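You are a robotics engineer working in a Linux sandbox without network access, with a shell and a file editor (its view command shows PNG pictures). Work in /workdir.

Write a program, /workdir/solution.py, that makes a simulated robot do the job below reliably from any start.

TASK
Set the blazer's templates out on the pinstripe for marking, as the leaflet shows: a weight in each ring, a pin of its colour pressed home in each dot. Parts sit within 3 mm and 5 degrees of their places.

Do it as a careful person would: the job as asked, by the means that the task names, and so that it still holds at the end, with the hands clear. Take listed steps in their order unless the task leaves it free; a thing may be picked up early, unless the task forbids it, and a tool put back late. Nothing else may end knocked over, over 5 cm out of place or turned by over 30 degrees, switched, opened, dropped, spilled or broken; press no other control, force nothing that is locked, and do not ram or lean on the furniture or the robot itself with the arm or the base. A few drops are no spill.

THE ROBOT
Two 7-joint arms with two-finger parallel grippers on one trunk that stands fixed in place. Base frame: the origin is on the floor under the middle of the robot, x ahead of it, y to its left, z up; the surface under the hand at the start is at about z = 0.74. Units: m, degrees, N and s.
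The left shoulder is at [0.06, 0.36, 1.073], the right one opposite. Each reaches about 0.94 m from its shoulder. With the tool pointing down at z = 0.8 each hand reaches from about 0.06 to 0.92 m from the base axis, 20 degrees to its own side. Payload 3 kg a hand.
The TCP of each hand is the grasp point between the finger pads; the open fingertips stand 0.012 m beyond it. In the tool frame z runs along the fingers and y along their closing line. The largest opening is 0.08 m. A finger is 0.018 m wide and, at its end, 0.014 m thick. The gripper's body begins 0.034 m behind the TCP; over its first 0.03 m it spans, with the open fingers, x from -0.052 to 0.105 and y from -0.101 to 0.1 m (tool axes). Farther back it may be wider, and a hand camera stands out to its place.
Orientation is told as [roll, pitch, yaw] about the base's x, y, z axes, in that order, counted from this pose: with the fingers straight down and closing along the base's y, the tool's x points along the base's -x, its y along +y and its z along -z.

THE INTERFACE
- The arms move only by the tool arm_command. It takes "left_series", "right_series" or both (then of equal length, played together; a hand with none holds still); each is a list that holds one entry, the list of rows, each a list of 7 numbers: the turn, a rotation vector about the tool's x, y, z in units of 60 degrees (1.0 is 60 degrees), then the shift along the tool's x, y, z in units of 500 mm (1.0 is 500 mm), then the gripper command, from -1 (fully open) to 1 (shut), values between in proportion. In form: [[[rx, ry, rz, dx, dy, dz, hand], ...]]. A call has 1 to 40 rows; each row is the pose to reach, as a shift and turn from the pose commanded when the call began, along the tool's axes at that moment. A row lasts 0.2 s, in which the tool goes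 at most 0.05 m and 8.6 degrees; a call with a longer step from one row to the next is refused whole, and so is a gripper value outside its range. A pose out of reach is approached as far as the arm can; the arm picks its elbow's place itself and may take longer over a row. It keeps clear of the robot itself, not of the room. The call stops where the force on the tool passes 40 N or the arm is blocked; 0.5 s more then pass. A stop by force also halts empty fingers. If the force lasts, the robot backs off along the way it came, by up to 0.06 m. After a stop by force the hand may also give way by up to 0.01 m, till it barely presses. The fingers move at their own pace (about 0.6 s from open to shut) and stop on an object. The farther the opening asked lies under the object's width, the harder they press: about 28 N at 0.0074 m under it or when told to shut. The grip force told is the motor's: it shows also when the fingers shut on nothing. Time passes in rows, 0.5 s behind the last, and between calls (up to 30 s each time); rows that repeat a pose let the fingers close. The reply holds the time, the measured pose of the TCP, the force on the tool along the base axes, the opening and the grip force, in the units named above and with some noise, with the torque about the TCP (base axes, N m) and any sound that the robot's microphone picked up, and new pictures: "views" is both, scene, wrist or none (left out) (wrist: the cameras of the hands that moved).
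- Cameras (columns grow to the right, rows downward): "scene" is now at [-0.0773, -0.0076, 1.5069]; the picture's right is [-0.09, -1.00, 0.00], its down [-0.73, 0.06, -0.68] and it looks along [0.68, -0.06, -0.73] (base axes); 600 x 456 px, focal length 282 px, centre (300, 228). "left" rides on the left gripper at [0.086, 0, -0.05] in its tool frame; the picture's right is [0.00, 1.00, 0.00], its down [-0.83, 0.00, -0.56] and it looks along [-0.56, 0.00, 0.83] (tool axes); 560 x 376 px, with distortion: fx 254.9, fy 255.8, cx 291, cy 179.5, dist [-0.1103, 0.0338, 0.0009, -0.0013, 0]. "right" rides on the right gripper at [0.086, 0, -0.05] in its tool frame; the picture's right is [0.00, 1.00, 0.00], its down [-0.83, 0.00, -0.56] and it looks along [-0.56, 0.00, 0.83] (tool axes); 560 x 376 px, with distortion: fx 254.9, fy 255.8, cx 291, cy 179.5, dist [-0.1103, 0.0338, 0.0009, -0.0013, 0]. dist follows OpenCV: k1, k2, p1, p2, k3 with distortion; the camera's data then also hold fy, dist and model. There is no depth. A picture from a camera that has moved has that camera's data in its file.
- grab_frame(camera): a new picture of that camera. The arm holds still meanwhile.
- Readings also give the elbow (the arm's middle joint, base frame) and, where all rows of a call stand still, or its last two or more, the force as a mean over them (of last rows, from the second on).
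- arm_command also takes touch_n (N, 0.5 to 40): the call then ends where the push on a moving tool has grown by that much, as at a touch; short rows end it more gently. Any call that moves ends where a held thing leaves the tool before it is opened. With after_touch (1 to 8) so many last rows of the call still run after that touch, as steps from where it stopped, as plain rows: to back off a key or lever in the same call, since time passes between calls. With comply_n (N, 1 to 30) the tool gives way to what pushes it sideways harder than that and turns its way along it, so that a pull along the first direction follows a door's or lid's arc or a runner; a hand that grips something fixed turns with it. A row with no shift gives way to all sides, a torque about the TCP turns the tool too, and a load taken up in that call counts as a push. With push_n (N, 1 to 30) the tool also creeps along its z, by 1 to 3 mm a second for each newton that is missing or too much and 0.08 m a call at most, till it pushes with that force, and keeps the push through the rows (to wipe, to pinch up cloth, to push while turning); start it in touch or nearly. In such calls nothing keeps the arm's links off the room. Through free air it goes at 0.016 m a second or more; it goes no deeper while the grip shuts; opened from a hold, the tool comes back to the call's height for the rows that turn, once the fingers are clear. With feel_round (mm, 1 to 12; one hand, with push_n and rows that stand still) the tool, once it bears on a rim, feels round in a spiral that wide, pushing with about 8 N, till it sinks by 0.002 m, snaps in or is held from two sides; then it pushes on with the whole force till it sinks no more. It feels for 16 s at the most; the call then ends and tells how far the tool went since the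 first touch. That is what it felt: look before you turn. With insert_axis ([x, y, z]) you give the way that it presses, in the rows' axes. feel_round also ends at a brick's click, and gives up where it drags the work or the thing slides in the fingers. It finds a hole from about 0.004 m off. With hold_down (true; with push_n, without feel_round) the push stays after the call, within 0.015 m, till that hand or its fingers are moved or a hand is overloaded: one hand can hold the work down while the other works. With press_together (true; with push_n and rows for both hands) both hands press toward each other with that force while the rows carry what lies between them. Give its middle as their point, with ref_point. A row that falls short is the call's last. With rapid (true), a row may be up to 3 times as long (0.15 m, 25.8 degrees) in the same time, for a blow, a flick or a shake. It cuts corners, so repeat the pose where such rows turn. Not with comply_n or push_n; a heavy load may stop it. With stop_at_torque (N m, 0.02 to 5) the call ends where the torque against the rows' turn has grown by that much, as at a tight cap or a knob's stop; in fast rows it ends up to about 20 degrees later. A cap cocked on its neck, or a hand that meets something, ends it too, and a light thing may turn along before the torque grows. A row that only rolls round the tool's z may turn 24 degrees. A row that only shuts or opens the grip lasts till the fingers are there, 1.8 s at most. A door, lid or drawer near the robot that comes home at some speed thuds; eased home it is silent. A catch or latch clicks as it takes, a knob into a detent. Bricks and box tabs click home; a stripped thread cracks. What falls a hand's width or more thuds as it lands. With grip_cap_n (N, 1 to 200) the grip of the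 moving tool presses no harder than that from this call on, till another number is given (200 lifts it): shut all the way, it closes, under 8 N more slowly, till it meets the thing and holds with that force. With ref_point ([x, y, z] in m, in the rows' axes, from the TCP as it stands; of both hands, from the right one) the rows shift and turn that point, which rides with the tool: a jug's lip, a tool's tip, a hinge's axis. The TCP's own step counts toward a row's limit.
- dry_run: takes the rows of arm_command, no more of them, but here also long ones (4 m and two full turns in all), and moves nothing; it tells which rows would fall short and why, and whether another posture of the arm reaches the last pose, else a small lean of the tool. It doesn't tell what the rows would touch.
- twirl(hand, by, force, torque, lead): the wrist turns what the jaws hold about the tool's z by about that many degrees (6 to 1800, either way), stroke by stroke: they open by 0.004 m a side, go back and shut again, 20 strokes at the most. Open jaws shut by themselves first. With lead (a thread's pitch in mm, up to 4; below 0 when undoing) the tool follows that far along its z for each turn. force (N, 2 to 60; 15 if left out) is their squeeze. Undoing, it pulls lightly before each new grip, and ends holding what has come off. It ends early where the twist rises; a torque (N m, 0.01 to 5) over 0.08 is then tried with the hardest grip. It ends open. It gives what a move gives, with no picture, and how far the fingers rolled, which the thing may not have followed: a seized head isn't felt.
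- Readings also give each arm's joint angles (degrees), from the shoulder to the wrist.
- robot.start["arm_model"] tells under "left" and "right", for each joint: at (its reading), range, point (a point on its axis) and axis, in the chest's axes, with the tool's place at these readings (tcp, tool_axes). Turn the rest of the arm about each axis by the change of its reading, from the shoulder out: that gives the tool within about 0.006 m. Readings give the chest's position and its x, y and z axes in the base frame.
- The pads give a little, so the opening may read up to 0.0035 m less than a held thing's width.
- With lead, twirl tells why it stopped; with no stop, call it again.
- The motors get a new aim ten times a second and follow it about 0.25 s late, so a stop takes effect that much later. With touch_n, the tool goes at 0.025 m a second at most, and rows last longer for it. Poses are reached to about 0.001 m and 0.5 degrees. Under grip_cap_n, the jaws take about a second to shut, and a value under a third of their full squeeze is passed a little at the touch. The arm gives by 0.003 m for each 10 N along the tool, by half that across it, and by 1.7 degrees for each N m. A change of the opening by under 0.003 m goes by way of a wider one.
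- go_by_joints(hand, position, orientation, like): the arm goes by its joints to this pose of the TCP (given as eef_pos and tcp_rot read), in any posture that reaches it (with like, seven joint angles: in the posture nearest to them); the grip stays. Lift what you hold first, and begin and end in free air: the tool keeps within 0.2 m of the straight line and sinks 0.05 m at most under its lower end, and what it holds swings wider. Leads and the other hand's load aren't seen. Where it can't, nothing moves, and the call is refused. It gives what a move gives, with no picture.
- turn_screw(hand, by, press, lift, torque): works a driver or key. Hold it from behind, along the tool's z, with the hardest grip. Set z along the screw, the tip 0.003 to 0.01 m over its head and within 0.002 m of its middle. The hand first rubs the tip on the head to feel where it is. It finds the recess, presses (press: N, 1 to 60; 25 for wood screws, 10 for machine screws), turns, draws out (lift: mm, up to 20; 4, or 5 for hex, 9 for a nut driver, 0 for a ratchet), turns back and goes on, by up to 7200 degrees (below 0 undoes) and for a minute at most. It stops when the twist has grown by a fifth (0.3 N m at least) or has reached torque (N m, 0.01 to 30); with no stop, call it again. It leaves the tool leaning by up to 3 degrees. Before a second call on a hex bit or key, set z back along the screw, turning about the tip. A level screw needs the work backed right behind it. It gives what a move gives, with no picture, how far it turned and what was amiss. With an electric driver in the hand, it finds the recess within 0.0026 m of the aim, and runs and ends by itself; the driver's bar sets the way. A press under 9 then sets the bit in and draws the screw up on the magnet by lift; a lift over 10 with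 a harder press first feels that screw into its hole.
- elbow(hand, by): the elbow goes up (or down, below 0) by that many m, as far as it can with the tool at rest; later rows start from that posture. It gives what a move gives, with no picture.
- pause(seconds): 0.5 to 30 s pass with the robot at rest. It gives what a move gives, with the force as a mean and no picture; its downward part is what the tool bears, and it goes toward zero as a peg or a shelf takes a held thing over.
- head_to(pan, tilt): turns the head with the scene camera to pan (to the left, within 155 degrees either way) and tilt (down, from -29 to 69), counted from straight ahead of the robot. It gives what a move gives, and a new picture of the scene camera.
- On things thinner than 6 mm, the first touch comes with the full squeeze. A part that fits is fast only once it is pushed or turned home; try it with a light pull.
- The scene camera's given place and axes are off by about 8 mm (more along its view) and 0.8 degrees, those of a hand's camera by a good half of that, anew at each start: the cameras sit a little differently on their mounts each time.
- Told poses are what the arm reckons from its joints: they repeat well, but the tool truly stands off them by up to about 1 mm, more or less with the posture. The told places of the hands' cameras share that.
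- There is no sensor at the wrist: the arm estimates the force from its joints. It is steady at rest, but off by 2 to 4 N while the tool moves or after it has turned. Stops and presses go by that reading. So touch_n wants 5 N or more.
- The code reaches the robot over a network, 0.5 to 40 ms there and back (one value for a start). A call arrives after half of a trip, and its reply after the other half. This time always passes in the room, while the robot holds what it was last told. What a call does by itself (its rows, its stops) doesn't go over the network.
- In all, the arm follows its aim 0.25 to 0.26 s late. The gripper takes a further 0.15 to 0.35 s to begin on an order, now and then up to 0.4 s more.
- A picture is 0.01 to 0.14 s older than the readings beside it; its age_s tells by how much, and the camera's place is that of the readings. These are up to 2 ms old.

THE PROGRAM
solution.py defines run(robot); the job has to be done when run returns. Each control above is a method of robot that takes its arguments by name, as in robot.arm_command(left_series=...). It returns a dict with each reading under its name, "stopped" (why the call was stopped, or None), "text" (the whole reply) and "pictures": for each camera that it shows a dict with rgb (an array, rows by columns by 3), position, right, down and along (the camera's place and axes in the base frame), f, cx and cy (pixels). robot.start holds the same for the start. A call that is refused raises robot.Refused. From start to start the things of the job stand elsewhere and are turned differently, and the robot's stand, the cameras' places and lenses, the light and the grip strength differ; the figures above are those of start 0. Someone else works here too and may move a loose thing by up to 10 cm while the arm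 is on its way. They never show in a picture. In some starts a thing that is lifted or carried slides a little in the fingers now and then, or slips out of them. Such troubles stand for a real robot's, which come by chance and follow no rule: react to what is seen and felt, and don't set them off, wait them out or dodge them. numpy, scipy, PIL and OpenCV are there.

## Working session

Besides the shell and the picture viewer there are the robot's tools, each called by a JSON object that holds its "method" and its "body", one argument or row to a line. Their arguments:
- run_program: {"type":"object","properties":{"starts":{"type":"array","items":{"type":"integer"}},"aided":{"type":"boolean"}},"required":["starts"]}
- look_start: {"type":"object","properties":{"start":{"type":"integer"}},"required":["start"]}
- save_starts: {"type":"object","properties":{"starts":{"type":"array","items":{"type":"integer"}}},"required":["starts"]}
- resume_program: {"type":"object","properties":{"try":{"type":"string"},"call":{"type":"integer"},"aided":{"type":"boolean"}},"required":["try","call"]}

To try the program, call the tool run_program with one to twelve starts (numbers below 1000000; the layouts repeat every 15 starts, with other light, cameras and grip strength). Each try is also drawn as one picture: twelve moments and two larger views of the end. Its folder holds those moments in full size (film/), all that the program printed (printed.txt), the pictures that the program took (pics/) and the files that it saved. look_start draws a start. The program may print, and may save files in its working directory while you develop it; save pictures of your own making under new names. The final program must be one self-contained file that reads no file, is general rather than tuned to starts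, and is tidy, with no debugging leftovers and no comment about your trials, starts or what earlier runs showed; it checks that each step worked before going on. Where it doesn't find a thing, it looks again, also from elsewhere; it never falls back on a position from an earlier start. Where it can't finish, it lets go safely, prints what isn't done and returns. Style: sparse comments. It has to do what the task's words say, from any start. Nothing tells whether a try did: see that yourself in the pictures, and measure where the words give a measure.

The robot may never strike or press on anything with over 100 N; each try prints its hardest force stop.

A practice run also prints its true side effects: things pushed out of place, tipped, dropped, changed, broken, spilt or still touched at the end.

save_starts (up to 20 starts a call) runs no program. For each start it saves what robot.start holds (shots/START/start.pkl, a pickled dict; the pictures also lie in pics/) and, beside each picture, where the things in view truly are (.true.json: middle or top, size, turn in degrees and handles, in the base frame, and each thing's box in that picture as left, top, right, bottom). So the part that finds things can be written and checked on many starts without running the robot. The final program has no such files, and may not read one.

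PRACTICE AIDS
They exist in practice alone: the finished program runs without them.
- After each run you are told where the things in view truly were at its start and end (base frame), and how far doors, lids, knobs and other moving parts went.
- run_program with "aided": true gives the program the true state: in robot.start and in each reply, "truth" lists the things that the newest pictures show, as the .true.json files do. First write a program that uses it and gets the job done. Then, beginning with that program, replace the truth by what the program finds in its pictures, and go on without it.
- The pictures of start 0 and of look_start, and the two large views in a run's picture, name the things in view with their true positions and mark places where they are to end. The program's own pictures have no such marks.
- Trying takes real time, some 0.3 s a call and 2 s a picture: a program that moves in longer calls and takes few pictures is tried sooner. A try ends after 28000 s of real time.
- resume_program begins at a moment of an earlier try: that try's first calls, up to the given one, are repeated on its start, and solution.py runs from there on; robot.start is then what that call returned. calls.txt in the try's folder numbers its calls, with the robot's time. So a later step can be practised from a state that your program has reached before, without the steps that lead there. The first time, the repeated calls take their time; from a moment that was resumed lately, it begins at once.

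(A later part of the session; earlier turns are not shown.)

```bash
cd /workdir && sed -n 1,330p src/p6.py
```

```text
# ---------------------------------------------------------------- getting to know the table

def camera_pose(arm, position, yaw, pitch):
    axes = tool_axes(yaw, pitch)
    return frame(position - axes @ arm.mount[:3, 3], axes)


def balance(arm, colours):
    grey = np.median(colours, 0) + 1.0
    arm.gain = (grey.mean() / grey).astype(np.float32)


def study_board(arm):
    """Finds the board and calibrates the arm's camera on it; gives the board's pose and the pictures."""
    for x, y in ((0.5, 0.05), (0.45, 0.25), (0.4, -0.05), (0.6, 0.15)):
        arm.swing_to(camera_pose(arm, np.array([x, arm.side * y, 1.04]), 0, 18))
        views = [arm.look()]
        colours = views[0].raw[:240].reshape(-1, 3)
        balance(arm, colours[colours.min(1) >= np.percentile(colours.min(1), 88)])
        board = find_board(views[0])
        if board is None:
            continue
        for dx, dy, dz, yaw, pitch in ((0, 0.08, 0.085, -45, 0), (-0.05, -0.05, 0.09, 10, -15), (0, 0.04, 0.11, 90, 0),
                                       (-0.02, 0.02, 0.11, 170, 0), (-0.02, 0, 0.12, 170, 30)):
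            arm.swing_to(frame(board[:3, 3] + [dx, arm.side * dy, dz], tool_axes(-arm.side * yaw, pitch)))
            views.append(arm.look())
        board, share = calibrate(arm, views, board)
        if share > 0.75:
            cloth = apply(board, plan_of(0, BOARD_HALF - 0.02, 0.01).reshape(-1, 3))
            spots = [(view, view.project(cloth)) for view in views]
            balance(arm, np.vstack([np.transpose([sample(plane, pixels[sample(view.open, pixels) > 0.99])
                                                  for plane in view.smooth]) for view, pixels in spots]))
            arm.swing_to(arm.home)
            return board, views
    raise Setback('the pinstripe was not found')


# ---------------------------------------------------------------- the job

PATIENCE = 5


@dataclass(eq=False)
class Step:
    label: str
    name: str
    goal: np.ndarray
    thing: Thing = None  # what has been seen to sit there
    failures: int = 0


def leaflet_stages(scene):
    """The leaflet's four panels, in their order."""
    def on(name, point):
        return scene.place_of(name) @ frame([*point, SHEET])

    sheets = [Step(f'{name} template', name, scene.place_of(name)) for name in PATTERNS]
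    pins = [Step(f'{pattern.colour} pin in the {name}', pattern.colour, on(name, dot))
            for name, pattern in sorted(PATTERNS.items(), key=lambda item: item[1].colour) for dot in pattern.dots]
    weights = [Step(f'weight on the {name}', 'weight', on(name, pattern.ring)) for name, pattern in PATTERNS.items()]
    return [sheets[:2], sheets[2:], pins, weights]


def squared(hold):
    """Closing fingers centre a round part and turn its axis into their plane."""
    axis = hold[:3, 2]
    if abs(axis[1]) < 0.8:
        hold = frame(axes=turn(swing(axis, unit(axis * [1, 0, 1])))) @ hold
        hold[1, 3] = 0
    return hold


class Job(Mover):
    def __init__(self, robot):
        super().__init__([Arm(robot, 'right'), Arm(robot, 'left')], None)
        self.stages, self.steps, self.doubt = [], [], 0
        self.chance = np.random.default_rng(0)

    # -------- looking

    def get_ready(self):
        for arm in self.arms:
            arm.swing_to(arm.home)
        boards, views = zip(*(study_board(arm) for arm in self.arms))
        mean = np.mean(boards, 0)
        for arm, board in zip(self.arms, boards):
            arm.offset = mean[:3, 3] - board[:3, 3]
            arm.aim = shifted(arm.aim, arm.offset)
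        self.scene = Scene(frame(mean[:3, 3], euler(yaw=heading(mean[:3, 0]))))
        self.stages = leaflet_stages(self.scene)
        self.steps = [step for stage in self.stages for step in stage]
        overview = self.survey()
        self.scene.find_furniture(overview + [views[0][0], views[1][0]])
        self.scene.find_things(overview + views[0] + views[1])
        for arm in self.arms:
            arm.home[:2, 3] = 0.41, np.clip(arm.side * 0.5, self.scene.low[1] + 0.19, self.scene.high[1] - 0.12)
        show(self.scene)  #DBG

    def survey(self, scatter=0.0):
        views = []
        places = [(0.17, 0.11, 170, 34), (0.04, 0.33, 0, 10), (-0.13, 0.35, 0, 20), (-0.28, 0.15, 0, 20)]
        for arm in self.arms:
            self.take_turn(arm)
            for dx, dy, yaw, pitch in [(-0.1, 0.05, 0, 18)] * (scatter > 0) + places:
                eye = self.scene.board.position + [dx, arm.side * dy, 0.28]
                pose = camera_pose(arm, eye + scatter * self.chance.uniform(-1, 1, 3) * [1, 1, 0], -arm.side * yaw, pitch)
                for inward in (0, 0.04, 0.08):
                    nearer = shifted(pose, inward * unit(at_height(arm.home[:3, 3] * [1, 0.5, 1] - eye, 0)))
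                    if self.room([nearer], OPEN)[0] > 0.02 and self.way_to(arm, nearer, OPEN):
                        self.go(arm, nearer, OPEN)
                        views.append(arm.look())
                        break
        return views

    def look_round(self):
        """Forgets the loose things and finds them anew."""
        views = self.survey(0.035)
        self.scene.things = [step.thing for step in self.steps if step.thing]
        self.scene.find_things(views)
        show(self.scene)  #DBG

    def loose(self):
        return [thing for thing in self.scene.things if all(step.thing is not thing for step in self.steps)]

    def nearer_arm(self, thing):
        return min(self.arms, key=lambda arm: length(arm.chain.points[0] - thing.position) + 0.08 * arm.at_home)

    def find_again(self, arm, pin):
        """Finds a pin that may have rolled a little."""
        views = self.look_at(arm, pin, 1)
        self.scene.things.remove(pin)
        self.scene.find_pins(views)

    def study_pin(self, pin):
        views = self.look_at(self.nearer_arm(pin), pin, 2 + (self.doubt > 0))
        share = self.scene.refit(pin, views)
        dbg('study', share, told(pin))  #DBG
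        if share < 0.7:
            self.scene.things.remove(pin)
            known = list(self.scene.things)
            self.scene.find_pins(views)
            found = [other for other in self.scene.named(pin.name)
                     if other not in known and length(other.middle - pin.middle) < 0.05]
            if not found:
                raise Setback(f'a {pin.name} pin is no longer where it was')
            self.scene.things[self.scene.things.index(found[0])], pin.pose = pin, found[0].pose
        pin.sure = self.scene.find_needle(pin, views) > 0.3
        dbg('needle', getattr(pin, 'needle', None), told(pin))  #DBG

    def sits(self, step, thing, views):
        """Whether the pictures show the thing in the step's place."""
        sheet, pin, seen = isinstance(thing, Template), isinstance(thing, Pin), copy(thing)
        spread = [0.01, 0.01, 0.003, 0.05, 0.05, 0.1] if sheet else [0.003, 0.003, 0.004, 0, 0, 0] if pin else None
        share = fit(seen, views, self.scene.obstacles(thing), spread, (5 if pin else 7, 4, 2, 2))
        miss = inverse(step.goal) @ seen.pose
        dbg('sits', step.label, len(views), 'share %.2f' % share, miss[:3, 3] * 1e3, 'tilt %.1f yaw %.1f' % (tilt(miss), heading(miss[:3, 0]) * sheet), told(seen))  #DBG
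        if share < 0.55:
            return False
        thing.pose = seen.pose
        return (length(miss[:2, 3]) < (0.003 if pin else 0.002) and -0.004 < miss[2, 3] < 0.0025
                and not (sheet and max(tilt(miss), abs(heading(miss[:3, 0]))) > 2))

    def review(self):
        """Looks over what has been done, and reopens the steps whose part is not in its place."""
        pinned = any(isinstance(step.thing, Pin) for step in self.steps)
        views = []
        for step in self.steps:
            thing = step.thing
            if thing and not (pinned and isinstance(thing, Template)):
                near = self.scene.best_views(views, thing.position, 3)
                if len(near) < 2 or not self.sits(step, copy(thing), near):
                    fresh = self.look_at(self.nearer_arm(thing), thing, 3)
                    views += fresh
                    if not self.sits(step, thing, fresh):
                        step.thing = None
                        step.failures += 1

    # -------- taking and putting down

    def goals_at(self, step):
        yaws = [0] if step.name in PATTERNS else range(0, 360, 15)
        return [(0, step.goal @ frame(axes=euler(yaw=yaw))) for yaw in yaws]

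    def goals_aside(self, thing, hold):
        """Free places in front of the board that both hands reach. A pin is laid down there."""
        attitudes = [(0, np.eye(3))]
        if isinstance(thing, Pin):
            leans = {pitch: tool_axes(0, pitch) @ hold[:3, :3] for pitch in (0, *PITCHES)}
            attitudes = sorted(((10 * abs(axes[2, 2]) + abs(pitch) / 30, axes) for pitch, axes in leans.items()),
                               key=lambda attitude: attitude[0])[:3]
        goals = []
        for cost, axes in attitudes:
            hand = frame(axes=axes) @ inverse(hold)
            depth = min((thing.body @ axes[2]).min(), apply(hand, finger_points(0.04))[:, 2].min() - 0.001)
            lengthwise = heading(axes[:, 2]) if isinstance(thing, Pin) else heading(axes[:, 1])
            for ahead, y, yaw in product((0.18, 0.22, 0.26), np.linspace(-0.18, 0.18, 7), range(0, 360, 30)):
                spot = np.array([self.scene.board.position[0] - ahead, y, self.scene.table - depth])
                goal = frame(spot, euler(yaw=yaw - lengthwise) @ axes)
                room = self.scene.room(apply(goal, thing.body), [thing], 0.07).min()
                if room > 0.015 and spot[0] > self.scene.low[0] + thing.size:
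                    goals.append((cost + 10 * ahead + 8 * abs(y) + abs(wrap(2 * yaw)) / 90 - 60 * room, goal))
        return goals

    def choose_goal(self, arm, thing, hold, goals, start, joints):
        """The best of the poses to which the arm can bring the thing, or None."""
        options = [Grasp(arm, goal @ inverse(hold), 0.03, cost) for cost, goal in goals]
        for option in options:
            option.cost += 0.4 * length(turn_of(start[:3, :3].T @ option.pose[:3, :3])) + self.doubt * self.chance.random()
        options = [option for option in options if arm.chain.may_reach(option.pose)]
        for option in islice(self.best_first(options, thing), 24):
            above = shifted(option.pose, HOVER * UP)
            way = self.route(arm, start, joints, above, 0.015, apply(hold, thing.body), [thing])
            posture = way and self.follow(arm, way[2], above, option.pose)
            if posture is not None and arm.chain.slack(posture) > 8:
                return option.pose @ hold
        return None

    def can_pin(self, arm, pin, step):
        hold = frame(0.026 * UP, DOWNWARD)
        return self.choose_goal(arm, pin, hold, self.goals_at(step), arm.aim, arm.joints) is not None

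    def approach(self, grasp, thing):
        """The arm's posture above the grasp, or None if it can't get there and down."""
        above = shifted(grasp.pose, APPROACH * thing.way_out)
        if self.room(segment(above, grasp.pose, 0.008), grasp.width, but=[thing]).min() < 0:
            return None
        way = self.way_to(grasp.arm, above, grasp.width)
        return way[2] if way and self.follow(grasp.arm, way[2], above, grasp.pose) is not None else None

    def choose_grasp(self, thing, step):
        """The best grasp that leads on to the step's place or, failing that, to a place aside; or None."""
        flat_pin = isinstance(thing, Pin) and not thing.standing
        kind = lying_grasps if flat_pin else standing_grasps if isinstance(thing, Pin) else knob_grasps
        grasps = [Grasp(arm, *found) for found in kind(thing) for arm in self.arms if arm.chain.may_reach(found[0])]
        givers = [arm for arm in self.arms
                  if step and (not flat_pin or thing.sure and self.can_pin(self.other(arm), thing, step))]
        grasps = ([grasp for grasp in grasps if grasp.ready and grasp.arm in givers]
                  + [replace(grasp, ready=False, cost=grasp.cost + 3) for grasp in grasps])
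        for grasp in grasps:
            turning = length(turn_of(grasp.arm.aim[:3, :3].T @ grasp.pose[:3, :3]))
            stretch = length(grasp.arm.chain.points[0] - thing.position)
            grasp.cost += 0.15 * turning + 2 * stretch + self.doubt * self.chance.random()
        for grasp in islice(self.best_first(grasps, thing), 500):
            posture = self.approach(grasp, thing)
            if posture is None:
                continue
            above, hold = shifted(grasp.pose, APPROACH * thing.way_out), inverse(grasp.pose) @ thing.pose
            if not grasp.ready or flat_pin or self.choose_goal(
                    grasp.arm, thing, hold, self.goals_at(step), above, posture) is not None:
                dbg('grasp', thing.name, grasp.arm.name, 'cost %.1f room %.1f w %.0f yaw %.0f lean %.0f' % (grasp.cost, grasp.room * 1e3, grasp.width * 1e3, heading(-grasp.pose[:3, 0]), 180 - tilt(grasp.pose)), grasp.ready, '' if grasp.felt else 'NEEDLE')  #DBG
                return grasp
        return None

    def choose_rake(self, pin):
        """The best stroke that pushes a pin toward a place where a hand can take it."""
        def awkwardness(spot):
            around = spot + np.vstack([rim(radius, radius / 2 - 0.012, 36)[0] for radius in (0.025, 0.045, 0.1)])
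            stretch = min(length(arm.chain.points[0] - spot) for arm in self.arms)
            return 60 * max(stretch, 0.8) - 500 * self.scene.room(around, [pin]).clip(0).mean()

        options = []
        for yaw in range(0, 360, 30):
            direction = euler(yaw=heading(pin.pose[:3, 2]) + yaw)[:, 0]
            swept = apply(pin.pose, pin.body) + np.linspace(0.01, 0.04, 4)[:, None, None] * direction
            gain = awkwardness(pin.middle) - awkwardness(pin.middle + 0.04 * direction)
            if gain > -0.2 and self.scene.room(swept, [pin]).min() > -0.005:
                options += [Grasp(arm, pose, 0.001, cost - gain + self.doubt * self.chance.random(), stroke=0.043 * direction)
                            for pose, cost in strokes(pin, direction) for arm in self.arms if arm.chain.may_reach(pose)]
        for option in islice(self.best_first(options, pin), 500):
            arm, end = option.arm, shifted(option.pose, option.stroke)
            path = segment(option.pose, end, 0.008) + segment(end, shifted(end, 0.03 * UP), 0.01)
            posture = self.approach(option, pin) if self.room(path, option.width, but=[pin]).min() > 0 else None
            if posture is not None and arm.chain.follow(posture, [option.pose] + path):
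                return option
        raise Setback(f'no hand can get at a {pin.name} pin')

    def rake(self, pin):
        option = self.choose_rake(pin)
        arm = option.arm
        dbg('rake', arm.name, 'room %.1f yaw %.0f lean %.0f' % (option.room * 1e3, heading(-option.pose[:3, 0]), 180 - tilt(option.pose)), option.stroke * 1e3)  #DBG
        self.take_turn(arm)
        self.go(arm, shifted(option.pose, APPROACH * UP), option.width)
        arm.grip(option.width)
        if self.lower(arm, option.pose) < 0.004:
            arm.nudge(option.stroke, 0.003, touch_n=9)
            pin.pose = shifted(pin.pose, at_height((arm.pose - option.pose)[:3, 3], 0))
        arm.nudge(0.03 * UP)
        self.find_again(arm, pin)

    def lower(self, arm, pose):
        """Goes gently to the pose till it touches something, making up for the arm's lag; gives the way left."""
        near = shifted(pose, 0.014 * unit(arm.aim[:3, 3] - pose[:3, 3]))
        stopped = arm.line(near, 0.005, touch_n=9)
        if not stopped:
            lag = 0.7 * (near - arm.pose)[:3, 3]
            stopped = arm.play(segment(shifted(near, lag), shifted(pose, lag), 0.002), touch_n=9)
        return length(arm.pose[:3, 3] - pose[:3, 3]) if stopped else 0.0

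    def pick(self, thing, step=None):
        """Takes the thing up and gives the grasp, or None if there is no room for one."""
        if isinstance(thing, Pin):
            self.study_pin(thing)
            self.park(*self.arms)
        for _ in range(3):
            grasp = self.choose_grasp(thing, step)
            if grasp is None:
                return None
            arm, seen = grasp.arm, copy(thing)
            self.take_turn(arm)
            self.go(arm, shifted(grasp.pose, APPROACH * thing.way_out), max(grasp.width, 0.045))
            view = arm.look()
            share = fit(seen, [view], self.scene.obstacles(thing), thing.sliding, (7, 4, 2))
            moved = at_height(seen.position - thing.position, 0)
            dbg('hover', 'share %.2f' % share, moved * 1e3, told(seen))  #DBG
            if share < 0.55:
                if not thing.shows_in(view, self.scene.obstacles(thing)):
                    raise Setback(f'the {thing.name} is no longer where it was')
                break
            thing.pose = seen.pose
            if length(moved) < 0.0025:
                grasp.pose = shifted(grasp.pose, moved)
                break
        else:
            raise Setback(f'the {thing.name} keeps moving')
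        arm.grip(grasp.width)
        left = self.lower(arm, grasp.pose)
        if left > 0.0025:
            raise Setback(f'the fingers met something beside the {thing.name}')
        if left:
            arm.nudge(0.001 * UP)
```

```bash
cd /workdir && sed -n 331,600p src/p6.py; cat src/dbg.py src/chaos.py
```

```text
        arm.grip(0, grasp.force)
        dbg('gripped', arm.opening, arm.force, (arm.pose - grasp.pose)[:3, 3] * 1e3)  #DBG
        arm.feels_hold = grasp.felt
        if arm.shut_on_nothing:
            raise Setback(f'the fingers missed the {thing.name}')
        arm.held, arm.hold = thing, squared(inverse(arm.pose) @ thing.pose)
        self.scene.things.remove(thing)
        free = shifted(arm.aim, 0.016 * thing.way_out)
        if arm.play(segment(arm.aim, free, 0.003) + segment(free, shifted(free, 0.02 * UP), 0.01)):
            raise Setback(f'the {thing.name} did not come up')
        if grasp.ready:
            arm.grip(0)
        self.check_hold(arm)
        return grasp

    def check_hold(self, arm):
        if arm.shut_on_nothing:
            raise Setback(f'the {arm.held.name} slipped out')

    def measure_hold(self, arm):
        """Looks how the thing sits in the fingers."""
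        view, thing = arm.look(), arm.held
        self.check_hold(arm)
        thing.pose = view.tool @ arm.hold
        share = fit(thing, [view], self.scene.named(*PATTERNS), thing.in_hand, (12, 6, 3, 2))
        hold = inverse(view.tool) @ thing.pose
        if isinstance(thing, Pin):  # one picture tells little of so small a thing's distance
            ray = unit(hold[:3, 3] - arm.mount[:3, 3])
            hold = shifted(hold, -ray * (ray @ (hold - arm.hold)[:3, 3]))
        dbg('in hand', thing.name, 'share %.2f' % share, arm.hold[:3, 3] * 1e3, hold[:3, 3] * 1e3, 'turn', np.degrees(turn_of((hold @ inverse(arm.hold))[:3, :3])), told(thing, view.tool @ hold))  #DBG
        if share > 0.45:
            arm.hold = hold
        return share > 0.45

    def bring(self, arm, goals):
        """Carries the thing to just above the best of the goals, and gives that goal."""
        self.take_turn(arm)
        goal = self.choose_goal(arm, arm.held, arm.hold, goals, arm.aim, arm.joints)
        if goal is None:
            raise Setback(f'the {arm.held.name} cannot be brought there')
        self.go(arm, shifted(goal @ inverse(arm.hold), HOVER * UP))
        return goal

    def release(self, arm, place):
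        thing, arm.held = arm.held, None
        thing.pose = place
        arm.grip(min(arm.opening + 0.014, OPEN))
        arm.nudge(0.04 * UP, 0.008)
        self.scene.things.append(thing)

    def put_aside(self, arm):
        thing = arm.held
        goal = self.bring(arm, self.goals_aside(thing, arm.hold))
        self.lower(arm, goal @ inverse(arm.hold))
        self.release(arm, goal)
        if isinstance(thing, Pin):
            thing.pose = lying(at_height(thing.middle, self.scene.table + PIN_RADIUS), heading(-thing.pose[:3, 2]))
            self.find_again(arm, thing)

    def lay(self, arm, step):
        """Sets a template on its pegs or a weight in its ring."""
        goal = self.bring(arm, self.goals_at(step))
        sheet = isinstance(arm.held, Template)
        for _ in range(6):
            if not self.measure_hold(arm) and sheet:
                break
            above = shifted(goal @ inverse(arm.hold), HOVER * UP)
            change = length(apply(above, arm.load) - apply(arm.aim, arm.load)).max()
            arm.line(above, 0.005)
            if change < 0.005:
                left = self.lower(arm, goal @ inverse(arm.hold))
                dbg('laid', left, arm.force, (arm.pose[:3, 3] - (goal @ inverse(arm.hold))[:3, 3]) * 1e3)  #DBG
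                if left < 0.003:
                    self.release(arm, goal)
                    return
                arm.line(above, 0.005)
        raise Setback(f'the {step.label} would not go down')

    # -------- pins

    def hand_over(self, giver):
        """The other hand takes the pin by the top of its head."""
        taker, pin = self.other(giver), giver.held
        giver.hold = frame(giver.hold[:3, 3], euler(pitch=-90))
        hold = frame((HEAD + FINGERTIP - 0.011) * UP, euler(roll=180))
        self.park(taker)
        for height, y in product((0.06, 0.085, 0.11, 0.15), (0, 0.06, -0.06)):
            offer = frame([self.scene.board.position[0] - 0.165, y, self.scene.table + height],
                          euler(pitch=20) @ tool_axes(-giver.side * 90, -45))
            meeting = offer @ giver.hold @ inverse(hold)
            if self.room([offer, meeting], 0.03).min() > 0.012 and self.way_to(giver, offer):
                break
        self.go(giver, offer)
        self.go(taker, meeting @ frame(-0.13 * UP), 0.034)
        taker.line(meeting @ frame(-0.025 * UP), 0.025)
        views = [giver.look(), taker.look()]
        self.check_hold(giver)
        pin.pose = views[0].tool @ giver.hold
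        share = fit(pin, views, spread=[0.002, 0.001, 0.002, 0.03, 0.03, 0], reaches=(7, 4, 2))
        dbg('offer', 'share %.2f' % share, giver.hold[:3, 3] * 1e3, (inverse(views[0].tool) @ pin.pose)[:3, 3] * 1e3, np.degrees(turn_of((inverse(views[0].tool) @ pin.pose @ inverse(giver.hold))[:3, :3])), told(pin))  #DBG
        if share > 0.5:
            giver.hold = squared(inverse(views[0].tool) @ pin.pose)
        if self.lower(taker, giver.pose @ giver.hold @ inverse(hold)) > 0.003:
            raise Setback('the hands met')
        taker.grip(0)
        dbg('taken', taker.opening, taker.force)  #DBG
        taker.feels_hold = True
        if taker.shut_on_nothing:
            raise Setback('the second hand missed the pin')
        giver.held, taker.held, taker.hold = None, pin, squared(inverse(taker.pose) @ giver.pose @ giver.hold)
        giver.grip(0.034)
        giver.line(giver.aim @ frame(-0.12 * UP), 0.02)
        self.check_hold(taker)
        return taker

    def push(self, arm, home):
        """Pushes the pin down by small steps till it bears hard; tells whether it went home."""
        arm.line(shifted(home, (NEEDLE + 0.005) * UP), 0.004)
        unloaded = arm.force[2]
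        for height in np.arange(NEEDLE - 0.003, -0.016, -0.0025):
            stopped = arm.line(shifted(home, height * UP), 0.002)
            left = arm.pose[2, 3] - home[2, 3]
            _S.setdefault('push', []).append('%.0f:%.0f' % (left * 1e3, arm.force[2] - unloaded))  #DBG
            if stopped or arm.force[2] - unloaded > (7 if left > 0.0085 else 16):
                break
        dbg('push', ' '.join(_S.pop('push')), (arm.pose - home)[:2, 3] * 1e3, arm.force)  #DBG
        return left < 0.005

    def press_in(self, arm, step):
        pin, goal = arm.held, self.bring(arm, self.goals_at(step))
        for dx, dy in ((0, 0), (0.003, 0), (-0.003, 0), (0, 0.003), (0, -0.003)):
            self.measure_hold(arm)
            home = goal @ inverse(arm.hold) @ frame([dx, dy, 0])
            if self.push(arm, home):
                arm.line(shifted(arm.pose, -0.002 * UP), 0.004)
                self.release(arm, goal)
                return
            arm.line(shifted(home, HOVER * UP), 0.004)
        raise Setback('the needle found no hole')

    # -------- the steps

    def in_the_way(self, step, thing):
        """Loose things in the step's place or on top of the thing."""
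        def gap(one, other):
            return one.distance(at_height(apply(other.pose, other.body), one.position[2] + 0.001)).min()

        there = copy(thing)
        there.pose = step.goal
        return [other for other in self.loose() if other is not thing and (gap(there, other) < 0.004 or (
            isinstance(thing, Template) and gap(thing, other) < 0 and other.position[2] > thing.position[2] + 0.001))]

    def make_room(self, thing):
        """Takes a close neighbour away from a thing that is hemmed in, or pushes a pin out of its corner."""
        gaps = {other: other.distance(thing.position + 0.006 * UP) for other in self.loose() if other is not thing}
        for other in sorted(gaps, key=gaps.get):
            grasp = self.pick(other) if gaps[other] < 0.04 * (1 + min(self.doubt, 2)) else None
            if grasp:
                self.put_aside(grasp.arm)
                return
        if not isinstance(thing, Pin) or thing.standing:
            raise Setback(f'no hand can get at the {thing.name}')
        self.rake(thing)

    def attempt(self, step):
        """Takes one thing a stage nearer to finishing the step."""
        things = [thing for thing in self.loose() if thing.name == step.name]
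        if not things:
            raise Setback(f'nothing was found for the {step.label}')
        front = self.scene.board.position - [0.18, 0, 0]
        thing = min(things, key=lambda each: min(length(each.position - step.goal[:3, 3]), length(each.position - front))
                    + 0.05 * self.doubt * self.chance.random())
        there = not isinstance(thing, Pin) and length(thing.position - step.goal[:3, 3]) < 0.002
        if there and self.sits(step, thing, self.look_at(self.nearer_arm(thing), thing, 3)):
            step.thing = thing
            return
        self.park(*self.arms)
        blocking = self.in_the_way(step, thing)
        grasp = self.pick(blocking[0]) if blocking else self.pick(thing, step)
        if grasp is None:
            self.make_room(blocking[0] if blocking else thing)
            return
        arm = grasp.arm
        if not grasp.ready:
            self.put_aside(arm)
            return
        if isinstance(thing, Pin):
            arm = arm if thing.standing else self.hand_over(arm)
            self.press_in(arm, step)
        else:
            self.lay(arm, step)
        if not any(self.sits(step, thing, self.look_at(arm, thing, count)) for count in (2, 4)):
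            raise Setback(f'the {step.label} does not sit right')
        step.thing = thing

    def recover(self):
        """Brings both hands clear and empty."""
        for arm in sorted(self.arms, key=lambda each: each.held is not None):
            if arm.shut_on_nothing:
                arm.held = None
            if not arm.held:
                arm.grip(min(max(arm.width, arm.opening + 0.01 * (arm.width == 0)), OPEN))
            if length(arm.aim[:3, 3] - self.other(arm).aim[:3, 3]) < 0.12:
                arm.line(arm.aim @ frame(-0.11 * UP), 0.02)
            arm.nudge(max(self.scene.table + 0.08 - arm.aim[2, 3], 0) * UP)
        for arm in self.arms:
            if arm.held:
                self.put_aside(arm)

    def let_go(self):
        """The last resort: sets down what is held right where it is."""
        for arm in self.arms:
            if arm.held and not arm.shut_on_nothing:
                self.lower(arm, frame(at_height(arm.aim[:3, 3], self.scene.table), arm.aim[:3, :3]))
                self.release(arm, arm.pose @ arm.hold)
            arm.held = None

    def start_afresh(self):
        for clear_up in (self.recover, self.recover, self.let_go):
            try:
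                clear_up()
                self.look_round()
                return
            except Setback as setback:
                say(f'While clearing up: {setback}.')

    def finish(self, stage):
        """Works till the stage, and all before it, is seen to be done; tells whether it is."""
        due = self.steps[:self.steps.index(stage[-1]) + 1]
        for _ in range(12 * len(stage) + 12):
            step = min((step for step in due if not step.thing), key=lambda step: step.failures, default=None)
            if step and step.failures >= PATIENCE:
                return False
            self.doubt = step.failures if step else 0
            dbg('=====', step.label if step else 'review')  #DBG
            try:
                if step:
                    self.attempt(step)
                else:
                    self.review()
                    if all(step.thing for step in due):
                        return True
                    self.look_round()
            except Setback as setback:
                say(f'Setback: {setback}.')
                if step:
                    step.failures += 1
                self.start_afresh()
        return False

    def work(self):
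        try:
            self.get_ready()
            all(self.finish(stage) for stage in self.stages)
            self.let_go()
            self.park(*self.arms)
        except Setback as setback:
            print(f'Stopped: {setback}.')
        missing = [step.label for step in self.steps if not step.thing] if self.steps else ['the whole job']
        print('Not done: ' + ', '.join(missing) + '.' if missing else 'All templates, pins and weights are in place.')


def run(robot):
    Job(robot).work()

# ---- dev only
import pickle as _pk, time as _tm
np.set_printoptions(suppress=True, linewidth=200, precision=2)
_S = {'n': 0, 'log': None, 'truth': None, 'time': 0, 'calls': 0}
def dbg(*a):
    if _S['log'] is None: return print(*a)
    _S['log'].write('%5.0f c%d v%d ' % (_S['time'], _S['calls'], _S['n']) + ' '.join(map(str, a)) + '\n'); _S['log'].flush()
def keep(view, picture):
    if _S['log'] is None: return
    _S['n'] += 1; a = view.arm; view.n = _S['n']
    pic = dict(picture); pic['rgb'] = cv2.imencode('.png', picture['rgb'])[1]
    _pk.dump(dict(pic=pic, name=a.name, told=view.told, opening=view.opening, mount=a.mount, offset=a.offset, gain=a.gain, truth=_S['truth'], q=a.joints), open('v%03d.pkl' % _S['n'], 'wb'))
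def jlog(kind, arm, pose, like):
    if _S['log'] is None: return
    e = (arm.pose - pose)[:3, 3] * 1e3; w = np.degrees(turn_of(arm.pose[:3, :3] @ pose[:3, :3].T))
    with open('joints.txt', 'a') as f: f.write(' '.join([kind, arm.name, '%.1f' % _S['time'], str(_S['calls'])] + ['%.2f' % x for x in [*e, *w, *np.degrees(arm.joints), *np.degrees(like), *pose[:3, 3] * 1e3]]) + '\n')
    if abs(arm.joints - like).max() > 0.15: dbg('POSTURE', np.degrees(arm.joints).round(), np.degrees(like).round())
def say(*a): dbg("SETBACK", *a)
def told(th, pose=None):
    if pose is not None: th = copy(th); th.pose = pose
    if isinstance(th,Template): ol=th.pattern.outline; c=apply(th.pose,[*(ol.min(0)+ol.max(0))/2,0.0105]); y=heading(th.pose[:3,0])
    elif isinstance(th,Weight): c=apply(th.pose,0.015*UP); y=None
    else: c=apply(th.pose,0.005*UP); y=None if th.standing else heading(-th.pose[:3,2])-90
    T = [t for t in (_S['truth'] or []) if th.name in t['name']]
    o = '@%s t%.0f' % ((c * 1e3).round().astype(int), tilt(th.pose))
    if not T: return o
    t = min(T, key=lambda t: length(np.array(t['centre']) - c))
    return o + ' ERR %s%s t%s' % (((c - np.array(t['centre'])) * 1e3).round(1), '' if y is None else ' y%.0f' % wrap(y - t['yaw']), t['tilt'])
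def show(sc):
    dbg('scene', len(sc.things), len(sc.fixtures), ' '.join('%s%s' % (t.name[:3], (t.position[:2] * 1e3).round().astype(int)) for t in sc.things))
class _Proxy:
    def __init__(s, r): s._r = r; s.start = r.start; s.Refused = r.Refused
    def __getattr__(s, k):
        f = getattr(s._r, k)
        def g(**kw):
            r = f(**kw); _S['calls'] += 1
            _S['time'] = r.get('time', _S['time'])
            if r.get('truth'): _S['truth'] = r['truth']
            odd = [l for l in r['text'].split('\n') if not l.startswith(('left_', 'right_', 'time', 'chest', 'head', 'stops so', 'taken', 'hardest press')) and 'joints allow' not in l]
            if odd: dbg('   >>', ' | '.join(odd)[:230])
            return r
        return g
_run = run
def run(robot):
    _S['log'] = open('log.txt', 'w'); _S['truth'] = robot.start.get('truth')
    _pk.dump({k: v for k, v in robot.start.items()}, open('start.pkl', 'wb'))
    t = _tm.process_time()
    try:
        _run(_Proxy(robot))
    except Exception:
        import traceback; dbg('CRASH', traceback.format_exc()[-1200:]); raise SystemError from None
    dbg('cpu', round(_tm.process_time() - t))

# ---- practice only: lets loads fall on purpose, to rehearse the recovery
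_play = Arm.play; _drops = {}; _rng = np.random.default_rng()
def _chaos(self, poses, rest=0, **o):
    kind = type(self.held).__name__
    if self.held and not o and len(poses) > 6 and length(poses[-1][:2, 3] - self.aim[:2, 3]) > 0.04 and _drops.get(kind, 0) < 2 and _rng.random() < (0.12 if kind == 'Pin' else 0.4):
        _drops[kind] = _drops.get(kind, 0) + 1
        k = _rng.integers(3, len(poses) + 1); steps = [inverse(self.aim) @ p for p in poses[:k]]
        rows = [np.r_[np.degrees(turn_of(s[:3, :3])) / 60, s[:3, 3] / 0.5, 1 if i < k - 3 else -0.5].tolist() for i, s in enumerate(steps)]
        self.reading = self.robot.arm_command(**{self.name + '_series': [rows]}); self.aim = poses[k - 1]
        dbg('SETBACK (chaos)', self.held.name, (self.aim[:3, 3] * 1e3).round())
        _play(self, segment(self.aim, shifted(self.aim, 0.02 * UP)), 4)
        return 'dropped'
    return _play(self, poses, rest, **o)
Arm.play = _chaos
```

```bash
cd /workdir && cat dev/state.py dev/crop.py dev/load.py dev/t4.py ed.py dev/ed.py mk.sh 2>/dev/null; ls dev runs runs/018* | head -80
```

```text
from t5 import *
import re
def job_at(run,start,lo=None,hi=None):
    """the job with the scene as the views lo..hi show it"""
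    d='/workdir/runs/%s_start%s'%(run,start); r,arms,V,T=load(d); L=open(d+'/log.txt').read().split('\n')
    c=np.mean([np.array(re.findall(r'\[([^\]]*)\]',l)[2].split(),float)/1e3 for l in L if ' cal ' in l],0)
    n0=int([l for l in L if ' scene ' in l][0].split()[2][1:]); D=S.dbg; S.dbg=lambda *a:0
    sc=Scene(frame(c,euler(yaw=-90))); sc.find_furniture([v for v in V if v.n in (1,7) or 12<v.n<=n0])
    sc.find_things([v for v in V if (lo or 1)<=v.n<=(hi or n0)]); S.dbg=D
    j=Job(r); j.arms=[arms['right'],arms['left']]; j.scene=sc; j.stages=leaflet_stages(sc); j.steps=sum(j.stages,[])
    for a in j.arms:
        a.home[:2, 3] = 0.41, np.clip(a.side * 0.5, sc.low[1] + 0.19, sc.high[1] - 0.12); put(a,a.home)
    for st in j.steps:
        for t in sc.named(st.name):
            if length(t.position-st.goal[:3,3])<0.005: st.thing=t
    j.V={v.n:v for v in V}
    return j
def near(j,*p): return min(j.scene.things,key=lambda t:length(t.position[:2]-np.array(p)/1e3))
from load import *
# crop.py run  start,lo,hi,x,y,z,halfmm ...
o=[]; n=int(os.environ.get('N',2))
for a in sys.argv[2:]:
    s,lo,hi,x,y,z,half=map(int,a.split(',')); p=np.array([x,y,z])/1e3
    r,arms,V,T=load('/workdir/runs/%s_start%s'%(sys.argv[1],s))
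    V=[v for v in V if lo<=v.n<=hi]; B=Scene.best_views(None,V,p,n)
    print(s,[(t['name'],t['centre'],t['yaw'],t['tilt']) for t in B[0].truth if length(t['centre']-p)<0.04])
    for v in B:
        c=v.project(p); h=int(half*.255/length(v.camera[:3,3]-p))
        im=cv2.resize(cv2.getRectSubPix(v.raw,(2*h,2*h),tuple(map(float,c))),(260,260),interpolation=cv2.INTER_CUBIC); cv2.putText(im,'%d:%d'%(s,v.n),(2,14),0,.5,(255,255,0)); o.append(im)
montage(o,4)
import sys,pickle,glob,os; sys.path.insert(0,'/workdir')
import solution as S
from solution import *
class Rb: pass
def load(folder, final=True, only=None):
    r=Rb(); r.start=pickle.load(open(folder+'/start.pkl','rb')); r.Refused=KeyError
    arms={n:Arm(r,n) for n in ('left','right')}; views=[]; things={}
    for f in sorted(glob.glob(folder+'/v*.pkl')):
        d=pickle.load(open(f,'rb')); a=arms[d['name']]; p=dict(d['pic']); p['rgb']=cv2.imdecode(p['rgb'],1)
        v=View(a,p); v.told=d['told']; v.opening=d['opening']; v.n=int(f[-7:-4]); v.truth=d['truth']; v.q=d['q']; views.append(v)
        a.mount,a.offset,a.gain=d['mount'],d['offset'],d['gain']
        for t in d['truth'] or []:
            if not any(u['name']==t['name'] and length(np.subtract(u['centre'],t['centre']))<0.005 for u in things.values()): things[len(things)]=t
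    return r,arms,views,list(things.values())
FOLD={int(f.split('start')[1])%15:f for f in sorted(glob.glob('/workdir/runs/00[78]_start*'))}
def montage(ims,c,out='/workdir/m.png'):
    ims=list(ims)
    while len(ims)%c: ims.append(ims[0]*0)
    cv2.imwrite(out,np.vstack([np.hstack(ims[i:i+c]) for i in range(0,len(ims),c)])[...,::-1])
def prep(k):
    import re
    r,arms,V,T=load(FOLD[k]); B={}
    for l in open(FOLD[k]+'/log.txt'):
        if ' cal ' in l: B[l.split()[4]]=np.array(re.findall(r'\[([^\]]*)\]',l)[2].split(),float)/1e3
    c=(B['left']+B['right'])/2; board=frame(c,euler(yaw=-90))
    for n,a in arms.items():
        a.offset=c-B[n]; v=[v for v in V if v.arm is a][1]
        P=v.project(apply(board,at_height(grid(np.linspace(-.18,.18,30),np.linspace(-.09,.04,12)),0))).reshape(-1,2).astype(int)
        m=np.median(v.raw[P[:,1],P[:,0]],0); a.gain=(m.mean()/m).astype(np.float32)
    return r,arms,V,T,board
from load import *
import time
for k in map(int,sys.argv[1:]) if sys.argv[1:] else sorted(FOLD):
    r,arms,V,T,b=prep(k); t0=time.time(); V=[v for v in V if v.n not in (1,12)]
    out=[]; S.dbg=lambda *a: out.append('%.2f'%a[1])
    sc=Scene(b); sc.find_furniture([v for v in V if v.camera[2,3]>1.0]); t1=time.time(); sc.find_things(V)
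    print('==',k,'t %.0f %.0f'%(t1-t0,time.time()-t1),*out,((sc.low-b[:2,3])*1e3).round(),((sc.high-b[:2,3])*1e3).round(),*[(type(f).__name__[0]+str((apply(inverse(b),f.position)[:2]*1e3).round(1))+'%.1f'%heading(f.pose[:3,0])) for f in sc.fixtures[9:]],len(sc.things))
    o=[]
    for th in sc.things:
        if isinstance(th,Template): ol=th.pattern.outline; c=apply(th.pose,[*(ol.min(0)+ol.max(0))/2,0.0105]); y=heading(th.pose[:3,0])
        elif isinstance(th,Weight): c=th.position+0.015*UP; y=None
        else: c=apply(th.pose,0.005*UP); y=None if th.standing else heading(-th.pose[:3,2])-90
        t=min([t for t in T if th.name in t['name']],key=lambda t:length(t['centre']-c)); e=(c-t['centre'])*1e3
        ey=0 if y is None else wrap(y-t['yaw']); sh=np.array(th.share)
        if length(e)>2.2 or abs(ey)>6 or (sh.max() if isinstance(th,Pin) else sh.min())<0.75 or (isinstance(th,Pin) and (th.standing or abs(th.needle[0]-th.needle[1])<0.12)):
            o.append('%s%s e%s y%.0f t%.0f/%d %s %s'%(th.name,c[:2].round(2),e.round(),ey,tilt(th.pose),t['tilt'],sh,np.array(getattr(th,'needle',[]))))
    print('   '+'; '.join(o))
def sub(f,*pairs):
    f='/workdir/src/%s.py'%f; s=open(f).read()
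    for a,b in zip(pairs[::2],pairs[1::2]):
        if isinstance(a,tuple):
            i=s.index(a[0]); j=s.index(a[1],i) if a[1] else len(s); s=s[:i]+b+s[j:]
        else:
            assert s.count(a)==1,(s.count(a),a); s=s.replace(a,b)
    open(f,'w').write(s)
cd /workdir; cat src/p[1-6].py src/dbg.py > solution.py; python -c "import solution"
dev:
V.pkl
a.txt
b.txt
ba.py
ba2.py
base0.py
cal.pkl
crop.py
fitik.py
geo.py
kin.py
lg.py
load.py
mc.py
odd.sh
sb.py
sc1.pkl
sc10.pkl
sc11.pkl
sc12.pkl
sc13.pkl
sc14.pkl
sc2.pkl
sc3.pkl
sc4.pkl
sc5.pkl
sc6.pkl
sc7.pkl
sc8.pkl
sc9.pkl
state.py
t1.py
t10.py
t11.py
t12.py
t13.py
t2.py
t3.py
t4.py
t5.py
t6.py
t7.py
t8.py
t9.py
tj.py
tw.py
tw2.py

runs:
002_start1
003_start0
004_start3
004_start7
004_start8
005_start8
006_start0
006_start1
006_start3
006_start7
007_start17
007_start27
008_start16
008_start18
008_start19
008_start20
008_start21
008_start22
008_start23
008_start24
008_start25
008_start26
008_start28
008_start29
009_start8
010_start8
011_start8
012_start15
012_start16
012_start17
```

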